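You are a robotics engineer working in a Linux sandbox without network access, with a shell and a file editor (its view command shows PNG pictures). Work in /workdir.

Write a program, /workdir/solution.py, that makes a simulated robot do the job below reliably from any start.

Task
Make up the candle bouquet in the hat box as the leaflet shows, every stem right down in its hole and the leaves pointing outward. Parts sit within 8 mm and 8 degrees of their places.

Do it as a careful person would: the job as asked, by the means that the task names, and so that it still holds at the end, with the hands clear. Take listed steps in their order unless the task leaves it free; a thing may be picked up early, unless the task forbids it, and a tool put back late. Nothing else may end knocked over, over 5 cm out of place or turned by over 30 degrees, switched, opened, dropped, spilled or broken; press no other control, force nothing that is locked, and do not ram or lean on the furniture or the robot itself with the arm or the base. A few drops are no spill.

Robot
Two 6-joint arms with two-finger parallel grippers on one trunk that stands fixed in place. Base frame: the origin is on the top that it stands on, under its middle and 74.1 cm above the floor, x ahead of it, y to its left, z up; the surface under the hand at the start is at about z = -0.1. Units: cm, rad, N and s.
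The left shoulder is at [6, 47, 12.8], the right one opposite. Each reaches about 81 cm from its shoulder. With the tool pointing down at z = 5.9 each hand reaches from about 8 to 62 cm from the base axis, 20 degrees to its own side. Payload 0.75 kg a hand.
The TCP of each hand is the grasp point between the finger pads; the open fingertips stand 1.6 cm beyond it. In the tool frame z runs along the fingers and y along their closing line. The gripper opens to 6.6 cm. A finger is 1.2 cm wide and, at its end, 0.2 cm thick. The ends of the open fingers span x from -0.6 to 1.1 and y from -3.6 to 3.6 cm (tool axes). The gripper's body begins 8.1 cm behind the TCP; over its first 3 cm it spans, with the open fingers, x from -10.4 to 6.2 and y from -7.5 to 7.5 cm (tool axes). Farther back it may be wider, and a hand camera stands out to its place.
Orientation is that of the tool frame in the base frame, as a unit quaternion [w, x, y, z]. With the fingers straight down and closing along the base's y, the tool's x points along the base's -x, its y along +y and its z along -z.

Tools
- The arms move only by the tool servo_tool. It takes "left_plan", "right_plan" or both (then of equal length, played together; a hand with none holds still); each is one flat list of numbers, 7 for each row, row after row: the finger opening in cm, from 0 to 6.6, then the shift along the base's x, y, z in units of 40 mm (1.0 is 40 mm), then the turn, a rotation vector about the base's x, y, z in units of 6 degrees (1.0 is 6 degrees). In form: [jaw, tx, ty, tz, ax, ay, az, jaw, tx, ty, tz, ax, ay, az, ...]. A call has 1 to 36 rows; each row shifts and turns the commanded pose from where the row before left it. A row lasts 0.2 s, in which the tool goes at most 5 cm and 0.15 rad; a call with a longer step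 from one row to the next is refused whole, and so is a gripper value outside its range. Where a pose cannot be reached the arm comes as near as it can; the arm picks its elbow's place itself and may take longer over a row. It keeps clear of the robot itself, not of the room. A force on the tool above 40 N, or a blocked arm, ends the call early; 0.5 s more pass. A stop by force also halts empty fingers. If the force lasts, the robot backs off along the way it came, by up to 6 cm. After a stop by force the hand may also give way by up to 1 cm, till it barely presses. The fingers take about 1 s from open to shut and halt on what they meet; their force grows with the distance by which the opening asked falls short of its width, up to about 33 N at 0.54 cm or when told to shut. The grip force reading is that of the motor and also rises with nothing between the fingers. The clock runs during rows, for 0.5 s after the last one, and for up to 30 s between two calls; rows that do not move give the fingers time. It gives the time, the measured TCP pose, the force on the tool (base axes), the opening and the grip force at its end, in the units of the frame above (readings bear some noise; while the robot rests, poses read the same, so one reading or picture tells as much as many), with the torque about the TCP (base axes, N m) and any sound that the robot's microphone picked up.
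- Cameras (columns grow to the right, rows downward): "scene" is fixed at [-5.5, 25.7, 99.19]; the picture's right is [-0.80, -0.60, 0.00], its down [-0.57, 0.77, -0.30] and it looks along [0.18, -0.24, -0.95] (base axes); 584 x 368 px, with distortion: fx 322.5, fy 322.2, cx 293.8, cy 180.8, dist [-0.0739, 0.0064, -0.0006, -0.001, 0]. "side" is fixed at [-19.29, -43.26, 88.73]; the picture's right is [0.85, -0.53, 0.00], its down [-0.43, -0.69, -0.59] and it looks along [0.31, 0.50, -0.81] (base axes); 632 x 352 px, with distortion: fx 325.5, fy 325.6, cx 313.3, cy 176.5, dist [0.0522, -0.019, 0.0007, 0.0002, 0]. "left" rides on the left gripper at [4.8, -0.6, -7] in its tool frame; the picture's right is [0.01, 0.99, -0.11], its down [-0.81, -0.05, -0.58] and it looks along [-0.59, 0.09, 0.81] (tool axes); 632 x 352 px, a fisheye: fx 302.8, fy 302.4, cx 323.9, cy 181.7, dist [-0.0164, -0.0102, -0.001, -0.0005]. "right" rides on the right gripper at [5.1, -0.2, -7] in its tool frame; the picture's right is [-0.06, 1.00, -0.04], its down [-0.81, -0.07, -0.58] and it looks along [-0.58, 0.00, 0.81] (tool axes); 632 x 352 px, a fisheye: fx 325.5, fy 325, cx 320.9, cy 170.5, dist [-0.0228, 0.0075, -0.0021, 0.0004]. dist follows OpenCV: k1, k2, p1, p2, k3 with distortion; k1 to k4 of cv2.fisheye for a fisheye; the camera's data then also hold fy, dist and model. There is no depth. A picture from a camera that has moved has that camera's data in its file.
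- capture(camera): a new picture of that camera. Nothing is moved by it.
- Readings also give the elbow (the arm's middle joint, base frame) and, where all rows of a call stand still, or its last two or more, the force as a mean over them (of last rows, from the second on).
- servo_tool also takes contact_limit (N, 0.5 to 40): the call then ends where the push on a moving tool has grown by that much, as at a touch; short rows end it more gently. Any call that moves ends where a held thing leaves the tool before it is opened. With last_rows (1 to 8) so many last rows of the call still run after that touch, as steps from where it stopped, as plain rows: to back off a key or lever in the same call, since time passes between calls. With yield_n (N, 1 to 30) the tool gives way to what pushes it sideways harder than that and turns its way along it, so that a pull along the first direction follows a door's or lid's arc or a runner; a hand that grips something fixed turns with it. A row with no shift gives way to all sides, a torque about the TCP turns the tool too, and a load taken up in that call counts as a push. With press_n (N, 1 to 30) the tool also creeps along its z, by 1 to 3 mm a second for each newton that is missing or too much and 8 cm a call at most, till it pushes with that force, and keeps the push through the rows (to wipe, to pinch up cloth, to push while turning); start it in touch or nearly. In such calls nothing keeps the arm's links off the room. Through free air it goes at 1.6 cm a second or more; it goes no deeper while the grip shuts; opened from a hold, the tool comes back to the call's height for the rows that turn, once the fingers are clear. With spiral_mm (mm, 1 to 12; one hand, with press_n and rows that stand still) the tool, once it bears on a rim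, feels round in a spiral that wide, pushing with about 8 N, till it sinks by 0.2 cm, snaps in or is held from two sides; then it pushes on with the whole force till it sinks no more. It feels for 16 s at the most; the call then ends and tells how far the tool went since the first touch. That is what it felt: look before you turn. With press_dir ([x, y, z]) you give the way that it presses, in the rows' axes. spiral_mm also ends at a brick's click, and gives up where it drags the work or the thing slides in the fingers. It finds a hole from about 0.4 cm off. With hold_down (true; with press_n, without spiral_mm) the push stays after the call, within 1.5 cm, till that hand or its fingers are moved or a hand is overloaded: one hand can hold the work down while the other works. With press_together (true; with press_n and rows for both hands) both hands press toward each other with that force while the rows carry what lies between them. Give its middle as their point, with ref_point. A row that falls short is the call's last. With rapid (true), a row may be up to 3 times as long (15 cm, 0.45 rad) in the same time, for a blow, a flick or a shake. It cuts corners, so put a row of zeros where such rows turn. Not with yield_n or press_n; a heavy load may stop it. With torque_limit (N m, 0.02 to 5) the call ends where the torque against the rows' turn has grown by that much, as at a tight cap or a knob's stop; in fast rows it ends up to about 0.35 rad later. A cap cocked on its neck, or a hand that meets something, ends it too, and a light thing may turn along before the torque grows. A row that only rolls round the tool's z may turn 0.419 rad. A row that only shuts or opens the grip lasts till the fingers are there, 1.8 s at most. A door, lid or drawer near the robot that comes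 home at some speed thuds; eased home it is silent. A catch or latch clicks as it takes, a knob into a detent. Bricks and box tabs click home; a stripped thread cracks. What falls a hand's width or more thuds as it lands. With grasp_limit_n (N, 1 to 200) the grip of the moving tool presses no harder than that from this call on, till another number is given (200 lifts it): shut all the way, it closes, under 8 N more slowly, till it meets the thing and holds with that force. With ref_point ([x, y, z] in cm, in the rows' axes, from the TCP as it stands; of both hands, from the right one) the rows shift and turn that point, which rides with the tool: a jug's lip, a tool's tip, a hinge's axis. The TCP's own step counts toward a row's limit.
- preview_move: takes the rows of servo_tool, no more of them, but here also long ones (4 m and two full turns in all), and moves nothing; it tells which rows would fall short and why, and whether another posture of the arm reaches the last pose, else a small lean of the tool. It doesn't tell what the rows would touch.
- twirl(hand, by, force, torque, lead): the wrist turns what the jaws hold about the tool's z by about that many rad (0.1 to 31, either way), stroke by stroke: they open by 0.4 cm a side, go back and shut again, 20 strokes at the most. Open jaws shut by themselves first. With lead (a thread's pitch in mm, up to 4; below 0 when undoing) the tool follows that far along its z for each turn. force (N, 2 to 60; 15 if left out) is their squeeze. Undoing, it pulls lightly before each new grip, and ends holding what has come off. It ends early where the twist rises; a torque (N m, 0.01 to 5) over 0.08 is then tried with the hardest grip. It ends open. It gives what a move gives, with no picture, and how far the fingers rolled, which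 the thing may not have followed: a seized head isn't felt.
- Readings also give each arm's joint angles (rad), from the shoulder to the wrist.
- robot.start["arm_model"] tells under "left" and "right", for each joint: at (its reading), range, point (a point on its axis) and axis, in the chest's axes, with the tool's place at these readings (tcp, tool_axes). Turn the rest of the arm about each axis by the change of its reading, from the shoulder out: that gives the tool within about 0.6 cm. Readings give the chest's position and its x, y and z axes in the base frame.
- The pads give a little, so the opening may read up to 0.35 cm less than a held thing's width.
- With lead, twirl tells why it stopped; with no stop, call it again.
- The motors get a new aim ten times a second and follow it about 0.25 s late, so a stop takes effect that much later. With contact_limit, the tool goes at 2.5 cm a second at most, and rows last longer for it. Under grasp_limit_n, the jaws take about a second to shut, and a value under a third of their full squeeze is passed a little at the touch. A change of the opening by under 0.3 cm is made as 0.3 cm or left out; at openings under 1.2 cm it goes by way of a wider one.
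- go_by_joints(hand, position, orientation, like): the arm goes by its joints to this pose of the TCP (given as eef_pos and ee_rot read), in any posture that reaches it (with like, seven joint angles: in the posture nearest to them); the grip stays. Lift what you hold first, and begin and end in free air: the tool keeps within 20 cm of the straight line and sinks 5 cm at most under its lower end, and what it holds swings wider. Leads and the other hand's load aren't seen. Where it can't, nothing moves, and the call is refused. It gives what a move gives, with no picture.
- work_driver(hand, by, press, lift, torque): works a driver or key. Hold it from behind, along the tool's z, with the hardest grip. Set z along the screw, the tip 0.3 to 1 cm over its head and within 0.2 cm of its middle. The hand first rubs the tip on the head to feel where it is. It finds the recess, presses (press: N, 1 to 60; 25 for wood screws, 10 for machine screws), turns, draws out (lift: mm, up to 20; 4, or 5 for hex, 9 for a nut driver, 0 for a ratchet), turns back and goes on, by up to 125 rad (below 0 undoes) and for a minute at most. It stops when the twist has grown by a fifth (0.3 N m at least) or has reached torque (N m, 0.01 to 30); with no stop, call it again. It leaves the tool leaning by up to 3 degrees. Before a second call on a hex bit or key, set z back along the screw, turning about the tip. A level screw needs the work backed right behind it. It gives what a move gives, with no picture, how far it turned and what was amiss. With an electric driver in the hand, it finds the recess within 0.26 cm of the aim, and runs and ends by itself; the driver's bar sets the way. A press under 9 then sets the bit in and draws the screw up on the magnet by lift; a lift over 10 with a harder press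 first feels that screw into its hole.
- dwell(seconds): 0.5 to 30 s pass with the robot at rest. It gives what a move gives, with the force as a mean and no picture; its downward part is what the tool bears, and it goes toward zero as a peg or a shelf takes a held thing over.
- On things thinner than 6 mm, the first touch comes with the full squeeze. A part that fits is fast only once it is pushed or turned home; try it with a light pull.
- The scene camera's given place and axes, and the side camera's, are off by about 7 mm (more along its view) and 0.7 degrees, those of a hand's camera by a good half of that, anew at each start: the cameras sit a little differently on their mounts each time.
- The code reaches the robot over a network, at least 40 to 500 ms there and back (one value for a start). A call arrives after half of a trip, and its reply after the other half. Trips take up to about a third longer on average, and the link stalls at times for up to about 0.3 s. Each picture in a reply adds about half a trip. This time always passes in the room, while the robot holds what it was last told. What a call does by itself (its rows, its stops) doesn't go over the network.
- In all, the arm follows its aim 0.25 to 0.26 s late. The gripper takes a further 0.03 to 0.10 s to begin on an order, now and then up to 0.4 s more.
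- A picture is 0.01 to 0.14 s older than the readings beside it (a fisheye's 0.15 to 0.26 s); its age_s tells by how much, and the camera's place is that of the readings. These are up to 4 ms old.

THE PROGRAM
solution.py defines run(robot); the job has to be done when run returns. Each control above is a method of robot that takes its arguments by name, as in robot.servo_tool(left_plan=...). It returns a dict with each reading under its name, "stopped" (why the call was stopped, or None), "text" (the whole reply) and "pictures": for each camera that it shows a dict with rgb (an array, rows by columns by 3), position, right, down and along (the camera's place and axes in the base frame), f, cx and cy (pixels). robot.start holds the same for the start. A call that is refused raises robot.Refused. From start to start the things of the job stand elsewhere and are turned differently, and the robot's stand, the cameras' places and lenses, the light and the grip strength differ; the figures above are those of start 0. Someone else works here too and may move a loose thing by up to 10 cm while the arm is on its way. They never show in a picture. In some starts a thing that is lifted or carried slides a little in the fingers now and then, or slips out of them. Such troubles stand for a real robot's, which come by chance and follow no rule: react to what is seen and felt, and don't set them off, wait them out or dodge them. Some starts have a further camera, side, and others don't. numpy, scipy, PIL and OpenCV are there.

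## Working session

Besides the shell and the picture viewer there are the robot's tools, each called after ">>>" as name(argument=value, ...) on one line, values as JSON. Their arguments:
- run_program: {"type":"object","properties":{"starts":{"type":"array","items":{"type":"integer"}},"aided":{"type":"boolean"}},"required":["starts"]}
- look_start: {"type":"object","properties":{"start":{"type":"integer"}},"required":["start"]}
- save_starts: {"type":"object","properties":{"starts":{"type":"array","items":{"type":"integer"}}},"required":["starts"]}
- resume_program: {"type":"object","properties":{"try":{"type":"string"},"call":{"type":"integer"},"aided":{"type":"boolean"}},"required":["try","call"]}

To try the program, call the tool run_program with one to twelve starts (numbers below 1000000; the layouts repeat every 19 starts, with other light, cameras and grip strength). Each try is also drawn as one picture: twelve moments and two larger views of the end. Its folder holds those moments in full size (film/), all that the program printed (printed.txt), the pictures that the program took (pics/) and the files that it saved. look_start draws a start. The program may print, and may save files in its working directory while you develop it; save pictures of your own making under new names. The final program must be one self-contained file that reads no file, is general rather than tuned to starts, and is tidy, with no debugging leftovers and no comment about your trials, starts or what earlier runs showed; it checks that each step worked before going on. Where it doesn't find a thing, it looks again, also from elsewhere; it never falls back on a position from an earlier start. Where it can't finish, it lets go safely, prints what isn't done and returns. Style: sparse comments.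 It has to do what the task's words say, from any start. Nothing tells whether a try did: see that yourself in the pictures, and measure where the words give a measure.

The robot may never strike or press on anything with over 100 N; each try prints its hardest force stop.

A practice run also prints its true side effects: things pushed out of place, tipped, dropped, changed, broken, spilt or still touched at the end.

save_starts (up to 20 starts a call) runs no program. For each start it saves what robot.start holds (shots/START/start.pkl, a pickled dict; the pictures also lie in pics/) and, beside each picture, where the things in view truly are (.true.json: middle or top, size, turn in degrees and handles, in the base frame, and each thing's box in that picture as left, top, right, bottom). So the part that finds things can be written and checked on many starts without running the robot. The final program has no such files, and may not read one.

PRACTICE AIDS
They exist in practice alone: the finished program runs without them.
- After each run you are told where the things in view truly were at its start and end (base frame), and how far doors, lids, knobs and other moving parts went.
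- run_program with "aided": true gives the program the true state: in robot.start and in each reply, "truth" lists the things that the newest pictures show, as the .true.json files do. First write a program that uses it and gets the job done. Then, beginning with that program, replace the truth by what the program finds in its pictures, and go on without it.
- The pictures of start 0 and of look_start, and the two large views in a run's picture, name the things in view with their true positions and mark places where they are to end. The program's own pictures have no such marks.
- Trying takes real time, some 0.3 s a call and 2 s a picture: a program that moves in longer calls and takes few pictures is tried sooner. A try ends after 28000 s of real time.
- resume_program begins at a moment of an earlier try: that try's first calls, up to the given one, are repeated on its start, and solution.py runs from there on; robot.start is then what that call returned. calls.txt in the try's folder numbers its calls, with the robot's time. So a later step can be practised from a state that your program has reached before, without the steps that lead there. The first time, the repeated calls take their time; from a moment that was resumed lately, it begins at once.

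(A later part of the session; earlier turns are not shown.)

>>> run_program(starts=[17,18,20,23,31,32,38,46])

```text
start 17: the program ran to its end; ended at 1160 s after 650 calls; force stops 0; side effects: none; picture: runs/017_start17/film.png
truly, at the start (base frame, cm): hat box middle [18.0, -2.9, 3.0], turned -104.0 degrees; wax leaf middle [1.8, 29.2, 4.6], turned 171.0 degrees; wax leaf middle [0.6, 21.3, 4.6], turned 171.0 degrees; wax leaf middle [8.7, 28.1, 4.6], turned 171.0 degrees; wax leaf middle [0.1, -21.7, 4.6], turned 174.0 degrees; wax leaf middle [-0.7, -29.7, 4.6], turned 174.0 degrees; stem rosebud middle [9.4, 19.8, 5.6], turned 112.0 degrees; stem rosebud middle [17.8, 26.8, 5.6], turned 134.0 degrees; stem rosebud middle [9.1, -22.6, 5.6], turned -173.0 degrees; stem rosebud middle [8.5, -30.7, 5.6], turned -174.0 degrees; stem rosebud middle [16.1, -23.5, 5.6], turned -64.0 degrees; stem rose middle [16.6, 18.9, 6.7], turned 62.0 degrees; stem rose middle [24.7, 25.7, 6.7], turned 134.0 degrees; stem rose middle [23.2, 17.8, 6.7], turned 164.0 degrees; stem rose middle [15.2, -31.4, 6.7], turned -105.0 degrees; stem rose middle [22.2, -32.1, 6.7], turned -64.0 degrees
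truly, at the end (base frame, cm): hat box middle [18.0, -2.8, 3.0], turned -103.0 degrees; wax leaf middle [28.1, -5.2, 6.8], turned -12.0 degrees; wax leaf middle [11.1, 5.0, 6.8], turned 132.0 degrees; wax leaf middle [23.4, 6.1, 6.8], turned 58.0 degrees; wax leaf middle [8.4, -6.8, 6.8], turned -159.0 degrees; wax leaf middle [18.8, -13.2, 6.8], turned -87.0 degrees; stem rosebud middle [21.8, -2.9, 6.8], turned -10.0 degrees; stem rosebud middle [17.3, 5.1, 7.8], turned 48.0 degrees; stem rosebud middle [10.0, -0.9, 7.8], turned 133.0 degrees; stem rosebud middle [13.7, -9.6, 7.8], turned 11.0 degrees; stem rosebud middle [23.2, -9.0, 7.8], turned -3.0 degrees; stem rose middle [20.5, 1.7, 8.9], turned 13.0 degrees; stem rose middle [13.0, -4.8, 8.9], turned -147.0 degrees; stem rose middle [14.4, 1.2, 8.9], turned 175.0 degrees; stem rose middle [18.4, -7.8, 8.9], turned 84.0 degrees; stem rose middle [23.0, -4.1, 8.9], turned -55.0 degrees
A bud has fallen.
Not done: the bouquet lacks leaf, bud, bud.

start 18: the program ran to its end; ended at 862 s after 521 calls; force stops 0; side effects: none; picture: runs/017_start18/film.png
truly, at the start (base frame, cm): hat box middle [20.4, -0.2, 2.6], turned -92.0 degrees; wax leaf middle [-1.0, 23.7, 4.3], turned -180.0 degrees; wax leaf middle [-0.9, 15.7, 4.3], turned -180.0 degrees; wax leaf middle [6.0, 23.8, 4.3], turned -180.0 degrees; wax leaf middle [-0.3, -23.2, 4.3], turned -177.0 degrees; wax leaf middle [0.0, -31.2, 4.3], turned -177.0 degrees; stem rosebud middle [8.3, 15.8, 5.2], turned 64.0 degrees; stem rosebud middle [15.2, 24.0, 5.2], turned 122.0 degrees; stem rosebud middle [8.6, -22.7, 5.2], turned -141.0 degrees; stem rosebud middle [9.0, -30.8, 5.2], turned -108.0 degrees; stem rosebud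 middle [15.7, -22.5, 5.2], turned -55.0 degrees; stem rose middle [22.5, -22.1, 6.3], turned 76.0 degrees; stem rose middle [22.2, 24.1, 6.3], turned 143.0 degrees; stem rose middle [22.1, 16.0, 6.3], turned -151.0 degrees; stem rose middle [16.0, -30.4, 6.3], turned -108.0 degrees; stem rose middle [23.0, -30.2, 6.3], turned -55.0 degrees
truly, at the end (base frame, cm): hat box middle [20.4, -0.2, 2.6], turned -93.0 degrees; wax leaf middle [12.3, 6.3, 6.5], turned 139.0 degrees; wax leaf middle [11.7, -5.9, 6.5], turned -147.0 degrees; wax leaf middle [30.8, -0.7, 6.5], turned -2.0 degrees; wax leaf middle [23.1, -10.2, 6.5], turned -76.0 degrees; wax leaf middle [23.9, 9.6, 6.5], turned 73.0 degrees; stem rosebud middle [18.2, 7.7, 7.4], turned 87.0 degrees; stem rosebud middle [27.3, 4.2, 7.4], turned 66.0 degrees; stem rosebud middle [26.8, -5.4, 7.4], turned -50.0 degrees; stem rosebud middle [17.4, -7.8, 7.4], turned 92.0 degrees; stem rosebud middle [12.2, 0.2, 7.4], turned -120.0 degrees; stem rose middle [21.8, -5.4, 8.5], turned 132.0 degrees; stem rose middle [22.3, 4.8, 8.5], turned 92.0 degrees; stem rose middle [16.2, 3.1, 8.5], turned -130.0 degrees; stem rose middle [16.1, -2.9, 8.5], turned 73.0 degrees; stem rose middle [25.7, -0.4, 8.5], turned 74.0 degrees
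Not done: the bouquet lacks bud.

start 20: the program ran to its end; ended at 994 s after 530 calls; force stops 0; side effects: none; picture: runs/017_start20/film.png
truly, at the start (base frame, cm): hat box middle [18.9, 4.3, 3.2], turned -84.0 degrees; wax leaf middle [1.5, 29.6, 4.8], turned -175.0 degrees; wax leaf middle [2.1, 21.6, 4.8], turned -175.0 degrees; wax leaf middle [8.5, 30.1, 4.8], turned -175.0 degrees; wax leaf middle [0.3, -25.2, 4.8], turned -166.0 degrees; wax leaf middle [2.2, -33.0, 4.8], turned -166.0 degrees; stem rosebud middle [11.3, 22.4, 5.8], turned 99.0 degrees; stem rosebud middle [17.6, 31.0, 5.8], turned 135.0 degrees; stem rosebud middle [9.1, -23.0, 5.8], turned -175.0 degrees; stem rosebud middle [11.1, -30.9, 5.8], turned -61.0 degrees; stem rosebud middle [16.0, -21.4, 5.8], turned -44.0 degrees; stem rose middle [18.3, 23.0, 6.9], turned 76.0 degrees; stem rose middle [24.5, 31.6, 6.9], turned 157.0 degrees; stem rose middle [25.4, 23.4, 6.9], turned -126.0 degrees; stem rose middle [17.7, -29.3, 6.9], turned -94.0 degrees; stem rose middle [24.7, -27.5, 6.9], turned -44.0 degrees
truly, at the end (base frame, cm): hat box middle [18.9, 4.3, 3.2], turned -84.0 degrees; wax leaf middle [23.2, -5.1, 7.1], turned -65.0 degrees; wax leaf middle [9.9, 9.5, 7.1], turned 148.0 degrees; wax leaf middle [20.9, 14.5, 7.0], turned 80.0 degrees; wax leaf middle [11.1, -2.6, 7.1], turned -141.0 degrees; wax leaf middle [29.2, 5.4, 7.1], turned 6.0 degrees; stem rosebud middle [15.5, 11.6, 8.0], turned 103.0 degrees; stem rosebud middle [24.8, 9.8, 8.0], turned -83.0 degrees; stem rosebud middle [17.2, -3.7, 8.0], turned -125.0 degrees; stem rosebud middle [25.8, 0.2, 8.0], turned -135.0 degrees; stem rosebud middle [10.9, 3.3, 8.0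], turned -112.0 degrees; stem rose middle [14.2, 6.9, 9.1], turned 87.0 degrees; stem rose middle [20.0, 9.6, 9.1], turned 51.0 degrees; stem rose middle [23.9, 4.9, 9.1], turned 114.0 degrees; stem rose middle [21.0, -0.3, 9.1], turned 81.0 degrees; stem rose middle [15.1, 1.0, 9.1], turned -46.0 degrees
Every stem is in its hole.

start 23: the program ran to its end; ended at 946 s after 560 calls; force stops 0; side effects: none; picture: runs/017_start23/film.png
truly, at the start (base frame, cm): hat box middle [19.5, -5.0, 2.7], turned -86.0 degrees; wax leaf middle [7.2, 26.9, 4.3], turned 172.0 degrees; wax leaf middle [6.0, 19.0, 4.3], turned 171.0 degrees; wax leaf middle [14.1, 25.9, 4.3], turned 172.0 degrees; wax leaf middle [-0.2, -24.2, 4.3], turned 175.0 degrees; wax leaf middle [-0.9, -32.2, 4.3], turned 175.0 degrees; stem rosebud middle [14.9, 17.6, 5.3], turned 82.0 degrees; stem rosebud middle [23.1, 24.4, 5.3], turned 135.0 degrees; stem rosebud middle [8.9, -25.1, 5.3], turned -119.0 degrees; stem rosebud middle [8.1, -33.0, 5.3], turned -116.0 degrees; stem rosebud middle [15.9, -25.6, 5.3], turned -34.0 degrees; stem rose middle [21.8, 16.5, 6.4], turned 81.0 degrees; stem rose middle [30.1, 23.6, 6.4], turned 135.0 degrees; stem rose middle [28.9, 15.5, 6.4], turned -172.0 degrees; stem rose middle [15.0, -33.5, 6.4], turned -90.0 degrees; stem rose middle [22.0, -34.4, 6.4], turned -44.0 degrees
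truly, at the end (base frame, cm): hat box middle [19.4, -5.0, 2.7], turned -85.0 degrees; wax leaf middle [21.8, 5.1, 6.5], turned 78.0 degrees; wax leaf middle [29.7, -4.1, 6.6], turned 5.0 degrees; wax leaf middle [10.5, 0.4, 6.6], turned 149.0 degrees; wax leaf middle [11.5, -11.7, 6.6], turned -139.0 degrees; wax leaf middle [23.3, -14.6, 6.5], turned -71.0 degrees; stem rosebud middle [25.6, 0.4, 7.5], turned 11.0 degrees; stem rosebud middle [16.2, 2.6, 7.5], turned 122.0 degrees; stem rosebud middle [11.2, -5.6, 7.5], turned -109.0 degrees; stem rosebud middle [17.6, -12.9, 7.5], turned 26.0 degrees; stem rosebud middle [26.2, -9.2, 7.5], turned 105.0 degrees; stem rose middle [24.5, -4.4, 8.6], turned 4.0 degrees; stem rose middle [15.1, -2.4, 8.6], turned 141.0 degrees; stem rose middle [20.5, 0.0, 8.6], turned 138.0 degrees; stem rose middle [15.4, -8.5, 8.6], turned 46.0 degrees; stem rose middle [21.4, -9.8, 8.6], turned -120.0 degrees
Not done: the bouquet lacks bud.

start 31: the program ran to its end; ended at 1034 s after 583 calls; force stops 0; side effects: none; picture: runs/017_start31/film.png
truly, at the start (base frame, cm): hat box middle [17.1, 4.5, 2.6], turned -82.0 degrees; wax leaf middle [-4.4, 29.2, 4.3], turned -175.0 degrees; wax leaf middle [-3.7, 21.2, 4.3], turned -175.0 degrees; wax leaf middle [2.6, 29.8, 4.3], turned -175.0 degrees; wax leaf middle [-1.5, -22.4, 4.3], turned -177.0 degrees; wax leaf middle [-1.2, -30.4, 4.3], turned -178.0 degrees; stem rosebud middle [5.5, 22.1, 5.2], turned 83.0 degrees; stem rosebud middle [11.7, 30.7, 5.2], turned 148.0 degrees; stem rosebud middle [7.5, -22.0, 5.2], turned -146.0 degrees; stem rosebud middle [7.7, -30.1, 5.2], turned -135.0 degrees; stem rosebud middle [14.7, -21.9,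 5.2], turned -28.0 degrees; stem rose middle [12.5, 22.7, 6.3], turned 113.0 degrees; stem rose middle [18.7, 31.4, 6.3], turned 148.0 degrees; stem rose middle [19.3, 23.4, 6.3], turned -159.0 degrees; stem rose middle [14.7, -29.9, 6.3], turned -109.0 degrees; stem rose middle [21.8, -29.9, 6.3], turned -54.0 degrees
truly, at the end (base frame, cm): hat box middle [17.1, 4.6, 2.6], turned -82.0 degrees; wax leaf middle [21.6, -4.8, 6.5], turned -65.0 degrees; wax leaf middle [7.9, 9.4, 6.5], turned 154.0 degrees; wax leaf middle [18.9, 14.8, 6.5], turned 81.0 degrees; wax leaf middle [9.6, -2.6, 6.5], turned -135.0 degrees; wax leaf middle [27.4, 6.1, 6.5], turned 12.0 degrees; stem rosebud middle [22.8, 10.1, 7.4], turned 32.0 degrees; stem rosebud middle [13.5, 11.7, 7.4], turned 6.0 degrees; stem rosebud middle [15.6, -3.5, 7.4], turned -158.0 degrees; stem rosebud middle [24.2, 0.8, 7.4], turned 137.0 degrees; stem rosebud middle [9.1, 3.3, 7.4], turned -97.0 degrees; stem rose middle [18.1, 9.8, 8.5], turned 53.0 degrees; stem rose middle [12.6, 6.9, 8.5], turned -37.0 degrees; stem rose middle [22.4, 5.3, 8.5], turned 83.0 degrees; stem rose middle [19.4, -0.2, 8.5], turned 98.0 degrees; stem rose middle [13.2, 0.9, 8.5], turned 2.0 degrees
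Every stem is in its hole.

start 32: the program ran to its end; ended at 1149 s after 555 calls; force stops 0; side effects: none; picture: runs/017_start32/film.png
truly, at the start (base frame, cm): hat box middle [18.0, -0.4, 2.9], turned -83.0 degrees; wax leaf middle [1.9, 27.7, 4.6], turned -177.0 degrees; wax leaf middle [2.4, 19.7, 4.6], turned -177.0 degrees; wax leaf middle [8.9, 28.1, 4.6], turned -177.0 degrees; wax leaf middle [4.2, -20.5, 4.6], turned 177.0 degrees; wax leaf middle [3.8, -28.5, 4.6], turned 177.0 degrees; stem rosebud middle [11.6, 20.3, 5.5], turned 93.0 degrees; stem rosebud middle [17.9, 28.5, 5.5], turned 179.0 degrees; stem rosebud middle [13.3, -20.8, 5.5], turned 167.0 degrees; stem rosebud middle [12.8, -29.0, 5.5], turned -114.0 degrees; stem rosebud middle [20.2, -21.4, 5.5], turned -57.0 degrees; stem rose middle [18.6, 20.7, 6.6], turned 93.0 degrees; stem rose middle [25.0, 28.8, 6.6], turned 175.0 degrees; stem rose middle [25.3, 21.1, 6.6], turned -161.0 degrees; stem rose middle [19.8, -29.3, 6.6], turned -114.0 degrees; stem rose middle [26.8, -29.8, 6.6], turned -53.0 degrees
truly, at the end (base frame, cm): hat box middle [17.9, -0.4, 2.9], turned -83.0 degrees; wax leaf middle [22.2, -9.8, 6.8], turned -67.0 degrees; wax leaf middle [28.2, 0.9, 6.8], turned 6.0 degrees; wax leaf middle [10.3, -7.4, 6.8], turned -139.0 degrees; wax leaf middle [8.8, 4.6, 6.8], turned 152.0 degrees; wax leaf middle [19.7, 9.8, 6.8], turned 81.0 degrees; stem rosebud middle [23.7, 5.1, 7.7], turned 29.0 degrees; stem rosebud middle [14.4, 6.9, 7.7], turned 76.0 degrees; stem rosebud middle [9.9, -1.4, 7.7], turned 103.0 degrees; stem rosebud middle [16.3, -8.4, 7.7], turned 32.0 degrees; stem rosebud middle [25.0, -4.4, 7.7], turned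 39.0 degrees; stem rose middle [18.7, 4.7, 8.8], turned 35.0 degrees; stem rose middle [13.5, 2.1, 8.8], turned -171.0 degrees; stem rose middle [23.2, 0.3, 8.8], turned 83.0 degrees; stem rose middle [20.0, -5.0, 8.8], turned -131.0 degrees; stem rose middle [13.9, -3.9, 8.8], turned -52.0 degrees
Not done: a leaf doesn't point outward.
Not done: the bouquet lacks bud.

start 38: the program ran to its end; ended at 1020 s after 544 calls; force stops 0; side effects: none; picture: runs/017_start38/film.png
truly, at the start (base frame, cm): hat box middle [19.3, 0.1, 3.3], turned -95.0 degrees; wax leaf middle [2.5, 25.4, 5.0], turned -180.0 degrees; wax leaf middle [2.5, 17.4, 5.0], turned -180.0 degrees; wax leaf middle [9.5, 25.4, 5.0], turned -180.0 degrees; wax leaf middle [0.7, -21.7, 5.0], turned 175.0 degrees; wax leaf middle [0.0, -29.7, 5.0], turned 175.0 degrees; stem rosebud middle [11.6, 17.4, 5.9], turned 60.0 degrees; stem rosebud middle [18.6, 25.4, 6.0], turned 101.0 degrees; stem rosebud middle [9.7, -22.4, 6.0], turned -169.0 degrees; stem rosebud middle [8.9, -30.4, 5.9], turned -143.0 degrees; stem rosebud middle [16.7, -23.2, 6.0], turned -63.0 degrees; stem rose middle [23.9, -23.7, 7.0], turned 86.0 degrees; stem rose middle [25.6, 25.7, 7.1], turned 143.0 degrees; stem rose middle [25.5, 17.6, 7.1], turned -164.0 degrees; stem rose middle [15.8, -31.1, 7.0], turned -111.0 degrees; stem rose middle [22.9, -31.9, 7.0], turned -58.0 degrees
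truly, at the end (base frame, cm): hat box middle [19.2, 0.2, 3.3], turned -96.0 degrees; wax leaf middle [10.3, -5.1, 7.2], turned -149.0 degrees; wax leaf middle [11.4, 7.0, 7.2], turned 140.0 degrees; wax leaf middle [29.6, -0.9, 7.2], turned -6.0 degrees; wax leaf middle [21.3, -10.0, 7.2], turned -81.0 degrees; wax leaf middle [23.4, 9.7, 7.2], turned 66.0 degrees; stem rosebud middle [17.4, 8.0, 8.2], turned 58.0 degrees; stem rosebud middle [26.2, 4.2, 8.2], turned 14.0 degrees; stem rosebud middle [11.2, 0.9, 8.2], turned 70.0 degrees; stem rosebud middle [16.1, -7.3, 8.2], turned 49.0 degrees; stem rosebud middle [25.4, -5.2, 8.2], turned 5.0 degrees; stem rose middle [24.3, -0.5, 9.3], turned -155.0 degrees; stem rose middle [21.3, 5.1, 9.3], turned 75.0 degrees; stem rose middle [15.2, 3.7, 9.3], turned -146.0 degrees; stem rose middle [14.9, -2.4, 9.3], turned 14.0 degrees; stem rose middle [20.5, -4.9, 9.3], turned -101.0 degrees
Every stem is in its hole.

start 46: the program ran to its end; ended at 1128 s after 628 calls; force stops 0; side effects: none; picture: runs/017_start46/film.png
truly, at the start (base frame, cm): hat box middle [20.0, -1.5, 3.1], turned -115.0 degrees; wax leaf middle [2.0, 27.9, 4.7], turned -178.0 degrees; wax leaf middle [2.3, 19.9, 4.7], turned -178.0 degrees; wax leaf middle [9.0, 28.2, 4.7], turned -178.0 degrees; wax leaf middle [-0.1, -21.8, 4.7], turned 169.0 degrees; wax leaf middle [-1.6, -29.6, 4.7], turned 169.0 degrees; stem rosebud middle [11.5, 20.3, 5.7], turned 105.0 degrees; stem rosebud middle [18.1, 28.5, 5.7], turned 106.0 degrees; stem rosebud middle [8.8, -23.6, 5.7], turned 151.0 degrees; stem rosebud middle [7.4, -31.3, 5.7], turned -83.0 degrees; stem rosebud middle [15.6, -24.9, 5.7], turned -60.0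 degrees; stem rose middle [18.5, 20.7, 6.8], turned 92.0 degrees; stem rose middle [25.1, 29.0, 6.8], turned 145.0 degrees; stem rose middle [25.3, 20.9, 6.8], turned -162.0 degrees; stem rose middle [14.0, -32.7, 6.8], turned -108.0 degrees; stem rose middle [20.9, -34.0, 6.8], turned -69.0 degrees
truly, at the end (base frame, cm): hat box middle [20.0, -1.5, 3.1], turned -115.0 degrees; wax leaf middle [18.6, -11.7, 6.9], turned -99.0 degrees; wax leaf middle [9.7, -3.3, 6.9], turned -171.0 degrees; wax leaf middle [27.1, 6.1, 6.9], turned 45.0 degrees; wax leaf middle [14.9, 7.6, 6.9], turned 122.0 degrees; wax leaf middle [29.4, -5.9, 6.9], turned -26.0 degrees; stem rosebud middle [28.0, 0.1, 7.9], turned 7.0 degrees; stem rosebud middle [20.9, 6.6, 7.9], turned -23.0 degrees; stem rosebud middle [23.8, -8.6, 7.9], turned 132.0 degrees; stem rosebud middle [14.5, -7.3, 7.9], turned 33.0 degrees; stem rosebud middle [12.5, 2.0, 7.9], turned 169.0 degrees; stem rose middle [14.9, -2.4, 9.0], turned 161.0 degrees; stem rose middle [17.4, 3.0, 9.0], turned 128.0 degrees; stem rose middle [23.7, 2.3, 9.0], turned 108.0 degrees; stem rose middle [19.3, -6.4, 9.0], turned 121.0 degrees; stem rose middle [24.5, -3.6, 9.0], turned -113.0 degrees
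Not done: the bouquet lacks bud.
```

```bash
cd /workdir && ls && ls runs | tail -20 && wc -l src/*.py dev.py && grep -E "BLOCKED|SLIPPED|ODD|RETRY|stands|REFIND|FINAL|SURVEY" runs/017_start17/log.txt | cut -c1-220
```

```text
S.py
cal.pkl
cam0.py
lay.py
ld.py
mk.sh
old
pics
runs
shots
solution.py
src
sta.py
start0
t1.py
t2.py
tc.py
th.py
tp.py
tt.py
tw.py
v
views.pkl
013_start6
013_start7
013_start8
014_start7
015_start10
015_start11
015_start8
015_start9
016_start12
016_start14
016_start15
016_start16
017_start17
017_start18
017_start20
017_start23
017_start31
017_start32
017_start38
017_start46
  225 src/a_core.py
  240 src/b_box.py
  271 src/c_arm.py
   33 src/chaos.py
   99 src/d_plan.py
   52 src/dev.py
  446 src/e_job.py
 1366 totalwc: dev.py: No such file or directory
```

```bash
cd /workdir && cat src/e_job.py
```

```text
# ---------------------------------------------------------------- the job

def attempt(step, *arguments, tries=3):
    """Do a step, and do it again where it fails."""
    for _ in range(tries - 1):
        try:
            return step(*arguments)
        except Trouble as trouble:
            log('RETRY', step.__name__, trouble)
    return step(*arguments)


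class Florist:
    def __init__(self, robot):
        self.robot = robot
        self.arms = [Arm(robot, side) for side in ("left", "right")]
        self.waiting = []
        self.filled = set()
        self.active = None

    # ------------------------------------------------------------ getting about

    def rise(self, arm):
        here = arm.where(arm.lowest)
        if here[2] < CEILING - 0.5:
            arm.slide(arm.lowest, np.r_[here[:2], CEILING], arm.pose[1], 3.5, rest=0)

    def travel(self, arm, target, axes):
        """Bring the lowest point of the hand or of its load to target, over all that stands about."""
        self.call_up(arm)
        self.rise(arm)
        arm.swing(arm.lowest, np.r_[target[:2], max(target[2], CEILING)], axes)
        if target[2] < CEILING:
            arm.slide(arm.lowest, target, axes, 3.0)

    def park(self, arm):
        self.rise(arm)
        place = np.array([28, 33 * arm.sign, CEILING + 1])
        arm.swing(arm.lowest, place, hand_axes(bearing(arm.shoulder - place) - 0.5 * arm.joints[5]))

    def call_up(self, arm):
        """Only one arm at a time leaves its own side."""
        if self.active not in (None, arm):
            self.park(self.active)
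        self.active = arm

    def look_at(self, arm, target, side, lean, distance=17, floor=CEILING):
        """A picture with the target above the fingertips, and beside the load if there is one."""
        self.call_up(arm)
        if floor >= CEILING:
            self.rise(arm)
        offset, facing = arm.camera_on_tool()
        column, row = arm.lens.pixels((FINGERTIPS - offset) @ facing)
        pixel = (column, 0.68 * row) if arm.tip is None else (column + 70, 0.42 * row)
        while True:
            sight = arm.sight(pixel, distance)
            place, axes = arm.forward(arm.reach(sight, target, hand_axes(side, lean)))
            lowest = place + axes @ arm.lowest
            if lowest[2] >= floor:
                arm.swing(arm.lowest, lowest, axes)
                return arm.look()
            distance += 1

    # ------------------------------------------------------------ finding things

    def overview(self, z):
        """The middle of the box as the fixed cameras see it, with the arms out of the way."""
        self.call_up(None)
        cameras = [name for name in ("scene", "side") if name in self.robot.start["pictures"]]
        views = [View(self.robot.capture(camera=name)["pictures"][name]) for name in cameras]
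        middle = spot_box(views, z)
        if middle is None:
            arm = self.arms[0]
            middle = spot_box([self.look_at(arm, np.array([19, y, z]), np.pi / 2, 10 * DEG, 32)
                               for y in (8, -4)], z)
        if middle is None:
            raise Trouble("the hat box isn't to be seen")
        return middle

    def study_box(self, arm):
        arm.error, arm.rack = np.zeros(12), None
        yaw = next((other.box.pose[3] for other in self.arms if other.rack), 0.0)
        arm.box = box = Board(BOX_HOLES, BOX_DEPTH, foam_holes, np.r_[self.overview(BOX_HEIGHT), yaw])
        toward = bearing(arm.shoulder - box.pose[:3])
        sightings = []
        for roll, distance, lean in ((0, 26, 0), (0, 31, 20), (1.2, 17, 0), (2.3, 19, -5), (0, 17, 12),
                                     (-2.3, 17, 0), (-1.2, 22, 5), (0, 26, 0)):
            view = self.look_at(arm, box.pose[:3], toward + roll * arm.sign, lean * DEG, distance, 12)
            spots = box.spots(view)
            if not sightings:
                box.search(spots, box.pose, 5.0)
            spots, numbers = box.name(spots, 1.4)
            if len(spots) < 4:
                box.search(box.spots(view), box.pose, 3.0)
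                spots, numbers = box.name(box.spots(view), 1.0)
            if len(spots) < 4:
                raise Trouble("the holes of the box aren't to be seen")
            sightings.append((view, box, view.project(spots), numbers))
            arm.calibrate(sightings)
        return sightings

    def study_rack(self, arm):
        rack, seen = arm.rack, []
        for along, roll, distance, lean in ((0, 0, 34, 0), (-6, 0.3, 28, 0), (6, -0.3, 28, 0),
                                            (3, -1.5, 30, 10), (0, -2.4, 30, 8)):
            side = rack.pose[3] + arm.sign * (np.pi / 2 + roll)
            view = self.look_at(arm, rack.pose[:3] + along * level(rack.pose[3]), side, lean * DEG, distance)
            seen.append((view, rack.spots(view)))
            rack.search(np.vstack([spots for _, spots in seen]), rack.pose, 12.0)
        named = [(view, *rack.name(spots, 0.7)) for view, spots in seen]
        found = np.concatenate([numbers for *_, numbers in named])
        log('rack', rack.pose, len(found), sum(len(spots) for _, spots in seen), len(set(found)))
        if len(set(found)) < 7 or len(found) < 0.8 * sum(len(spots) for _, spots in seen):
            raise Trouble("the holes of the rack aren't to be seen")
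        return [(view, rack, view.project(spots), numbers) for view, spots, numbers in named if len(spots)]

    def calibrate(self, arm):
        at_box = self.study_box(arm)
        fingertips = arm.find_fingertips([view for view, *_ in at_box])
        arm.calibrate(at_box, fingertips)
        halfway = (arm.shoulder[:2] + arm.box.pose[:2]) / 2
        height = arm.box.pose[2] - BOX_HEIGHT + RACK_HEIGHT
        arm.rack = Board(RACK_HOLES, RACK_DEPTH, wood_holes, (*halfway, height, 0))
        at_rack = self.study_rack(arm)
        arm.calibrate(at_box + at_rack, fingertips)
        log('CAL', arm.side, arm.box.pose, arm.rack.pose, arm.error[:6] / DEG, arm.error[6:9], arm.error[9:] / DEG)
        keep('cal', arm.side, arm.error, arm.box.pose, arm.rack.pose, fingertips)
        return [view for view, *_ in at_rack]

    def take_stock(self):
        """Find out which stem stands in which slot."""
        slots = []
        for arm in self.arms:
            views = attempt(self.calibrate, arm, tries=4)
            slots += [(arm, slot, tip, views) for slot, tip in enumerate(arm.rack.bottoms())]
        scores = [{kind: presence(views, kind, tip) for kind in ORDER} for *_, tip, views in slots]
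        table = np.array([[score[kind] for kind in HOLE_KINDS] for score in scores])
        rows, columns = linear_sum_assignment(-table)
        log('stock', ' '.join('%s%.2f' % (HOLE_KINDS[c].name[0], table[r, c]) for r, c in zip(rows, columns)))
        if table[rows, columns].min() < 0.12:
            raise Trouble("not all the stems are to be seen in the racks")
        for (arm, slot, tip, views), column in zip(slots, columns):
            blade = max((blade_direction(view, tip) for view in views), key=lambda fit: fit[1])[0]
            self.waiting.append(Stem(HOLE_KINDS[column], arm, slot, blade - arm.rack.pose[3]))

    def sight_hole(self, move):
        """Make sure from above where the hole is, wherever the box now stands."""
        arm, box = move.stem.arm, move.stem.arm.box
        for _ in range(2):
            view = self.look_at(arm, box.holes()[move.hole], box.pose[3] + move.put_side, min(move.lean, 8 * DEG))
            seen = box.track(view)
            log('   rim', norm(spot_rim([view], box.pose[:3]) - box.pose[:3]))
            if seen is not None and (len(seen) > 2 or norm(spot_rim([view], box.pose[:3]) - box.pose[:3]) < 0.6):
                return
            self.find_box_again(arm, move.hole)
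        raise Trouble("the holes of the box aren't to be seen")

    def find_box_again(self, arm, hole):
        box, before = arm.box, arm.box.pose.copy()
        near = self.overview(box.pose[2])
        views = [self.look_at(arm, near, bearing(arm.shoulder - near) + roll, 0.0) for roll in (-1.0, 1.0)]
        box.pose[:3] = spot_rim(views, near)
        views.append(self.look_at(arm, box.holes()[hole], box.pose[3] + np.angle(BOX_HOLES[hole]), 5 * DEG))
        box.search(np.vstack([box.spots(view) for view in views]), spot_rim(views, near), 0.4)

        def likeness(yaw):
            box.pose[3] = yaw
            return sum(presence(views, HOLE_KINDS[n], box.bottoms()[n]) for n in self.filled)

        # The outer holes look alike every 36 degrees; the stems in them don't.
        yaw = max(box.pose[3], box.pose[3] + 36 * DEG, key=likeness)
        box.pose[3] = before[3] + wrap(yaw - before[3], 72 * DEG)
        log('REFIND box', before, near, box.pose)
        for other in self.arms:
            if other is not arm:
                other.box.pose += box.pose - before

    def sight_stem(self, stem, view):
        """Make sure that a stem stands where it is thought to, wherever its rack now stands."""
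        rack = stem.arm.rack
        seen = rack.track(view)
        there = presence([view], stem.kind, rack.bottoms()[stem.slot])
        log('   there', there)
        if seen is None or there < 0.1:
            self.study_rack(stem.arm)
            raise Trouble("a %s isn't in its slot" % stem.kind.name)

    # ------------------------------------------------------------ taking and putting

    def approach(self, arm, kind, foot, axes):
        """Lower the open fingers round a standing stem."""
        grip = foot + kind.grip_height * UP
        self.travel(arm, grip + 5 * UP + axes @ (FINGERTIPS - kind.grip_point), axes)
        arm.slide(kind.grip_point, grip + 0.1 * UP, axes, 1.5)

    def take(self, move):
        stem = move.stem
        arm, kind, rack = stem.arm, stem.kind, stem.arm.rack
        arm.jaw = wide_opening(kind)
        self.sight_stem(stem, self.look_at(arm, rack.holes()[stem.slot], rack.pose[3] + move.take_side, 5 * DEG))
        axes = hand_axes(rack.pose[3] + move.take_side, move.lean)
        self.approach(arm, kind, rack.bottoms()[stem.slot], axes)
        self.sight_stem(stem, arm.look())
        foot = rack.bottoms()[stem.slot]
        arm.settle(kind.grip_point, foot + kind.grip_height * UP, axes)
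        arm.set_jaw(0, grasp_limit_n=SQUEEZE)
        log('   width', arm.width)
        if abs(arm.width - kind.grip_width) > 0.4:
            arm.set_jaw(wide_opening(kind))
            raise Trouble("the fingers didn't close on the %s" % kind.name)
        place, axes = arm.pose
        arm.tip = (foot - place) @ axes
        self.waiting.remove(stem)
        arm.slide(arm.tip, foot + (RACK_DEPTH + 1) * UP, axes, 0.8, rest=0)

    def insert(self, move):
        self.sight_hole(move)
        self.put_into(move, move.stem.arm.box, move.hole, move.put_side)

    def sight_tip(self, move, board, number, side):
        """Hold the stem's tip beside a hole and see where both are. Gives the hole's place."""
        arm, axes = move.stem.arm, hand_axes(side, move.lean)
        tips = [arm.tip]
        for _ in range(2):
            move.beside *= -1
            self.travel(arm, board.holes()[number] + 2 * UP + 0.6 * level(side) + move.beside * axes[:, 1], axes)
            view = arm.look()
            seen, tip = board.track(view), find_tip(view, move.stem.kind, arm.tip)
            keep('tip', move.stem.kind.name, arm.tip, tip, move.hole, board.pose)
            if seen is None:
                raise Trouble("the holes aren't where they were")
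            # A tip that has moved in the hand has to show there twice.
            if tip is not None and norm(tip - tips).min() < 0.45:
                arm.tip = tip
                break
            tips += [] if tip is None else [tip]
        return seen.get(number, board.holes()[number])

    def put_into(self, move, board, number, side):
        """Lower the held stem into a hole, and let go once it is surely in."""
        arm, kind = move.stem.arm, move.stem.kind
        side = board.pose[3] + side
        hole = self.sight_tip(move, board, number, side)
        for _ in range(2):
            axes = hand_axes(side, move.lean)
            axes = turn(np.cross(axes @ unit(arm.tip - kind.grip_point), -UP)) @ axes
            arm.slide(arm.tip, hole + 1.1 * UP, axes, 0.6, rest=0)
            arm.settle(arm.tip, hole + 1.0 * UP, axes, 0.08, 0.3)
            reached = self.press_in(arm, axes, hole, board.depth)
            if reached > board.depth - 0.7 or self.is_in_hole(arm, kind, hole, reached):
                arm.let_go(release_opening(kind))
                return
            arm.slide(arm.tip, np.r_[arm.where(arm.tip)[:2], hole[2] + 1.6], axes, 0.8, rest=0)
        raise Trouble("the stem doesn't go into its hole")

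    def is_in_hole(self, arm, kind, hole, reached):
        """See whether a stem that is held up binds in its hole or stands beside it."""
        view = arm.look()
        place, axes = view.tool
        tip = find_tip(view, kind, arm.tip)
        foot = hole if tip is None else view.at_height(view.project(place + axes @ tip), hole[2])
        beside = hole_is_free(view, hole) or (foot - hole) @ level(bearing(view.place - hole)) > 0.6
        log('   BLOCKED', reached, (foot - hole) @ rot_z(bearing(view.place - hole)), beside)
        if beside and 0.55 < norm(foot - hole) < 3:
            arm.tip = (foot - place) @ axes
        return reached > 1.3 and not beside

    def press_in(self, arm, axes, hole, full_depth):
        """Lower the tip until it is down or is held up. Gives the depth reached."""
        for depth in (0.6, 1.8, full_depth):
            for _ in range(2):
                arm.slide(arm.tip, hole - depth * UP, axes, 0.5, rest=0)
                reached = hole[2] - arm.where(arm.tip)[2]
                log('   in', depth, arm.where(arm.tip) - hole, arm.force)
                if reached > depth - 0.35 or arm.force[2] > 6:
                    break
            if reached < depth - 0.45 or arm.force[2] > 8:
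                break
        return reached

    def draw_back(self, arm):
        arm.slide(FINGERTIPS, arm.where(FINGERTIPS) + 4.5 * UP, arm.pose[1], 1.2)

    def put_back(self, move):
        stem, arm = move.stem, move.stem.arm
        try:
            attempt(self.put_into, move, arm.rack, stem.slot, move.take_side)
            self.waiting.append(stem)
        except (Trouble, Slipped):
            with contextlib.suppress(Trouble, Slipped):
                self.lay_down(move)
            arm.let_go(release_opening(stem.kind))
        self.draw_back(arm)

    def lay_down(self, move):
        """Bring a stem that goes into no hole as low over its rack as it will go."""
        arm, rack = move.stem.arm, move.stem.arm.rack
        self.travel(arm, rack.pose[:3] + 0.3 * UP, hand_axes(rack.pose[3], move.lean + 50 * DEG))

    def seat_leaf(self, arm, hole):
        """Turn and push the leaf that stands between the open fingers, until it is down and points outward."""
        bottom = arm.box.bottoms()[hole]
        grip = bottom + LEAF.grip_height * UP
        for good_enough in np.linspace(2.6, 4.6, 7) * DEG:
            rise, askew, fit = leaf_stance(arm.look(), bottom, arm.box.pose[3] + np.angle(BOX_HOLES[hole]))
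            log('   blade', askew / DEG, fit, rise)
            if fit < 0.2 or abs(askew) < good_enough and rise < 0.35:
                return
            arm.settle(LEAF.grip_point, grip + rise * UP, arm.pose[1])
            arm.set_jaw(0, grasp_limit_n=SQUEEZE)
            arm.slide(LEAF.grip_point, grip + 0.1 * UP, rot_z(-askew) @ arm.pose[1], 0.5)
            arm.set_jaw(release_opening(LEAF))

    # ------------------------------------------------------------ the order of work

    def obstacles(self, stem):
        tips = stem.arm.box.bottoms()
        return np.vstack(
            [TRUNK]
            + [stem_balls(other.kind, other.arm.rack.bottoms()[other.slot], other.arm.rack.pose[3] + other.blade)
               for other in self.waiting if other is not stem]
            + [stem_balls(HOLE_KINDS[hole], tips[hole], bearing(tips[hole] - tips[0])) for hole in self.filled])

    def next_move(self, kind):
        stems = [stem for stem in self.waiting if stem.kind is kind]
        holes = [hole for hole, wanted in enumerate(HOLE_KINDS)
                 if wanted is kind and hole not in self.filled]
        if not stems or not holes:
            return None
        table = [plan_moves(stem, holes, self.obstacles(stem)) for stem in stems]
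        pairs = linear_sum_assignment([[move.cost for move in row] for row in table])
        return min((table[i][j] for i, j in zip(*pairs)),
                   key=lambda move: (move.stem.arm is not self.active, move.cost))

    def stands_in(self, move, board, number, side):
        view = self.look_at(move.stem.arm, board.holes()[number], board.pose[3] + side, 5 * DEG)
        return presence([view], move.stem.kind, board.bottoms()[number]) > 0.2

    def place(self, move):
        stem, arm = move.stem, move.stem.arm
        try:
            attempt(self.take, move)
            attempt(self.insert, move)
        except Slipped:
            log('SLIPPED')
            arm.let_go(release_opening(stem.kind))
        else:
            self.filled.add(move.hole)
            if stem.kind is LEAF:
                self.seat_leaf(arm, move.hole)
            self.draw_back(arm)
            stands = presence([arm.look()], stem.kind, arm.box.bottoms()[move.hole])
            log('   stands', stands)
            check(self.robot, arm, move)
            if stands > 0.2:
                return
            self.filled.remove(move.hole)
        if self.stands_in(move, arm.box, move.hole, move.put_side):
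            self.filled.add(move.hole)
        elif self.stands_in(move, arm.rack, stem.slot, move.take_side):
            self.waiting.append(stem)
            raise Trouble("a %s keeps slipping out of the fingers" % stem.kind.name)
        else:
            print("A %s has fallen." % stem.kind.name)

    def survey(self, arm):
        """Pictures of the bouquet from above, which between them show every stem."""
        box = arm.box
        for _ in range(2):
            toward = bearing(arm.shoulder - box.pose[:3])
            views = [self.look_at(arm, box.pose[:3] + 4 * UP, toward + roll, 0.0, 25) for roll in (-2.1, 0, 2.1)]
            if norm(spot_rim(views, box.pose[:3]) - box.pose[:3]) < 0.6:
                return views
            self.find_box_again(arm, 0)
        raise Trouble("the hat box isn't to be seen")

    def crooked_leaves(self, arm, views):
        crooked = []
        for hole in self.filled:
            if HOLE_KINDS[hole] is LEAF:
                outward = arm.box.pose[3] + np.angle(BOX_HOLES[hole])
                stances = [leaf_stance(view, arm.box.bottoms()[hole], outward) for view in views]
                log('   SURVEY', hole, np.array(stances).ravel() * np.tile((1, 1 / DEG, 1), 3))
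                _, askew, fit = max(stances, key=lambda stance: stance[2])
                if fit > 0.2 and abs(askew) > 6 * DEG:
                    crooked.append(hole)
        return crooked

    def straighten_leaves(self):
        for hole in self.crooked_leaves(self.active, self.survey(self.active)):
            # The farther arm leans toward its own shoulder here, which suits it best.
            arm = max(self.arms, key=lambda arm: -arm.sign * (arm.box.holes()[hole] - arm.box.pose[:3])[1])
            self.survey(arm)
            arm.jaw = release_opening(LEAF)
            inward = arm.box.pose[3] + np.angle(-BOX_HOLES[hole])
            self.approach(arm, LEAF, arm.box.bottoms()[hole], hand_axes(inward, LEAF.lean))
            arm.box.track(arm.look())
            self.seat_leaf(arm, hole)
            self.draw_back(arm)

    def do_step(self, kind):
        while move := self.next_move(kind):
            log('MOVE', kind.name, move.stem.arm.side, 'slot', move.stem.slot, 'hole', move.hole, 'cost', move.cost, wrap(np.array([move.lean, move.take_side, move.put_side - np.angle(BOX_HOLES[move.hole])])) / DEG)
            try:
                self.place(move)
            except Trouble as trouble:
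                log('FAILED', trouble)
                move.stem.failed_holes += (move.hole,)
                if move.stem.arm.tip is not None:
                    self.put_back(move)
                if len(move.stem.failed_holes) == 3:
                    raise

    def work(self):
        for arm in self.arms:
            self.park(arm)
        attempt(self.take_stock, tries=2)
        for kind in ORDER:
            self.do_step(kind)
            if kind is LEAF:
                attempt(self.straighten_leaves)
        arm = self.active
        views = attempt(self.survey, arm)
        log('   FINAL', np.array([presence(views, HOLE_KINDS[hole], arm.box.bottoms()[hole]) for hole in range(16)]))
        self.filled = {hole for hole in self.filled
                       if presence(views, HOLE_KINDS[hole], arm.box.bottoms()[hole]) > 0.12}
        if self.crooked_leaves(arm, views):
            print("Not done: a leaf doesn't point outward.")

    def finish(self):
        """Clear the hands, and say what is missing."""
        with contextlib.suppress(Trouble):
            self.call_up(None)
        missing = [kind.name for hole, kind in enumerate(HOLE_KINDS) if hole not in self.filled]
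        print("Not done: the bouquet lacks " + ", ".join(missing) + "." if missing else "Every stem is in its hole.")


def run(robot):
    florist = Florist(robot)
    try:
        florist.work()
    except Trouble as trouble:
        print("Stopped: %s." % trouble)
    florist.finish()
```

```bash
cd /workdir && ls runs/017_start17 && cat mk.sh && cat src/dev.py && cat ld.py && cat runs/017_start17/printed.txt | tail -20
```

```text
calls.txt
film
film.png
log.pkl
log.txt
pics
printed.txt
solution.py
cd /workdir && cat src/a_core.py src/b_box.py src/c_arm.py src/d_plan.py src/e_job.py $1 src/dev.py > solution.py && cp solution.py S.py && python -c "import S"


# ================================================================ development harness
import pickle as _pickle, traceback as _tb, time as _time
np.set_printoptions(suppress=True, precision=2, linewidth=200)
_LOG = {'calls': [], 'views': [], 'txt': [], 'obj': [], 'np': 0}
def log(*a):
    _LOG['txt'].append('[%d p%d] ' % (len(_LOG['calls']), _LOG.get('np', 0) - 1) + ' '.join(str(round(float(x), 2)) if isinstance(x, (float, np.floating)) else str(x) for x in a))
def keep(tag, *a):
    import copy
    _LOG['obj'].append((tag, _LOG.get('np', 0) - 1, copy.deepcopy(a)))
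class _Rec:
    def __init__(s, robot): s.r = robot; s.start = robot.start; s.Refused = robot.Refused; s.truth = robot.start.get('truth'); s.keys = set(robot.start)
    def __getattr__(s, name):
        def f(**k):
            r = getattr(s.r, name)(**k)
            d = {a: b for a, b in r.items() if a not in ('pictures', 'text')}
            d['pictures'] = {c: {a: b for a, b in p.items() if a != 'rgb'} for c, p in r['pictures'].items()}
            _LOG['np'] = _LOG.get('np', 0) + len(r['pictures'])
            _LOG['calls'].append((name, k, d))
            if r.get('truth'): s.truth = r['truth']
            odd = {a: b for a, b in r.items() if a not in s.keys and 'allow a turn' not in a and a not in ('taken', 'stops so far') and 'so far' not in a and 'mean force' not in a}
            if (odd or r['stopped']) and name != 'preview_move': log('ODD', odd, r['stopped'])
            return r
        return f
_look = Arm.look
def _look2(self):
    v = _look(self)
    _LOG['views'].append((_LOG['np'] - 1, self.side, v.place, v.axes, v.tool, self.width, v.reading, self.error.copy()))
    return v
Arm.look = _look2
_run = run
def run(robot):
    t = _time.time(); c = _time.process_time()
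    _LOG['start'] = {a: b for a, b in robot.start.items()}
    try:
        _run(_Rec(robot))
    except Exception:
        log(_tb.format_exc()); print(_tb.format_exc()[-100:])
    log('real', _time.time() - t, 'cpu', _time.process_time() - c)
    if not getattr(robot, '__dict__', {}).get('offline'):
        _pickle.dump(_LOG, open('log.pkl', 'wb')); open('log.txt', 'w').write('\n'.join(_LOG['txt']) + '\n')

def check(robot, arm, move):
    T = getattr(robot, 'truth', None)
    if not T or move.stem.kind is WHITE: return
    b = [t for t in T if t['name'] == 'hat box'] or [t for t in robot.start['truth'] if t['name'] == 'hat box']; b = b[0]
    yaw = arm.box.pose[3] + wrap((b['yaw'] + 90) * DEG - arm.box.pose[3], 72 * DEG)
    h = arm.box.holes((*b['centre'], yaw))[move.hole]; a = yaw + np.angle(BOX_HOLES[move.hole])
    if move.stem.kind is LEAF: h = h + 2.05 * level(a)
    t = min([t for t in T if t['name'] != 'hat box'], key=lambda t: norm(np.array(t['centre'])[:2] - h[:2]))
    log('   TRUE', t['name'], np.array(t['centre'])[:2] - h[:2], 'foot', t['foot_top_z'][0] - b['foot_top_z'][0], 'tilt', t['tilt'], 'yaw', wrap(t['yaw'] * DEG - a) / DEG if move.stem.kind is LEAF else '', 'box', b['centre'], b['yaw'])
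import pickle, json, numpy as np, cv2, glob
def st(i): return pickle.load(open(f'shots/{i}/start.pkl','rb'))
def tr(i):
    out=[]
    for f in glob.glob(f'shots/{i}/pics/*.true.json'):
        for t in json.load(open(f))['things']:
            if not any(t['name']==o['name'] and t.get('centre')==o.get('centre') for o in out): out.append(t)
    return out
def sv(n,rgb,s=1):
    if s!=1: rgb=cv2.resize(rgb,None,fx=s,fy=s,interpolation=cv2.INTER_CUBIC)
    cv2.imwrite(f'/workdir/v/{n}.png',rgb[...,::-1] if rgb.ndim==3 else rgb)
def grid(ims,c):
    h=max(i.shape[0] for i in ims); w=max(i.shape[1] for i in ims)
    r=(len(ims)+c-1)//c
    o=np.zeros((r*h,c*w,3),np.uint8)
    for k,i in enumerate(ims): o[k//c*h:k//c*h+i.shape[0],k%c*w:k%c*w+i.shape[1]]=i if i.ndim==3 else i[...,None]
    return o
import os
def pics(run):
    d=glob.glob(f'/workdir/runs/{run}*')[0] if not os.path.isdir(f'/workdir/runs/{run}') else f'/workdir/runs/{run}'
    return sorted([f for f in glob.glob(d+'/pics/*.png') if int(os.path.basename(f).split('_')[0])>0],key=lambda f:int(os.path.basename(f).split('_')[0]))
def pic(run,k):
    f=pics(run)[k]; p=json.load(open(f[:-3]+'json')); p['rgb']=cv2.imread(f)[...,::-1].copy(); return p
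def show(run,ks,c=3,s=1,crop=None):
    o=[]
    for k in ks:
        im=pic(run,k)['rgb']
        if crop: im=im[crop[1]:crop[3],crop[0]:crop[2]].copy()
        cv2.putText(im,str(k),(2,14),0,.5,(255,255,0),1); o.append(im)
    sv('a',grid(o,c),s)
def rlog(run):
    d=glob.glob(f'/workdir/runs/{run}*')[0] if not os.path.isdir(f'/workdir/runs/{run}') else f'/workdir/runs/{run}'
    return pickle.load(open(d+'/log.pkl','rb'))
def rview(S,run,k,L=None):
    L=L or rlog(run); v=S.View(pic(run,k))
    for r in L['views']:
        if r[0]==k: v.side,v.place,v.axes,v.tool,v.width,v.reading,v.error=r[1:]
    return v
def mview(S,run,k,L):
    v=rview(S,run,k,L); P,A=v.tool
    for sg in (1,-1):
        h=S.finger_hull(v.width,sg); h=(h[:,None]+h[None]).reshape(-1,3)/2
        cv2.fillConvexPoly(v.clear,cv2.convexHull(v.project(P+h@A.T).round().astype(np.int32)),0)
    v.clear=cv2.erode(v.clear,np.ones((5,5))); return v
A bud has fallen.
Not done: the bouquet lacks leaf, bud, bud.
```

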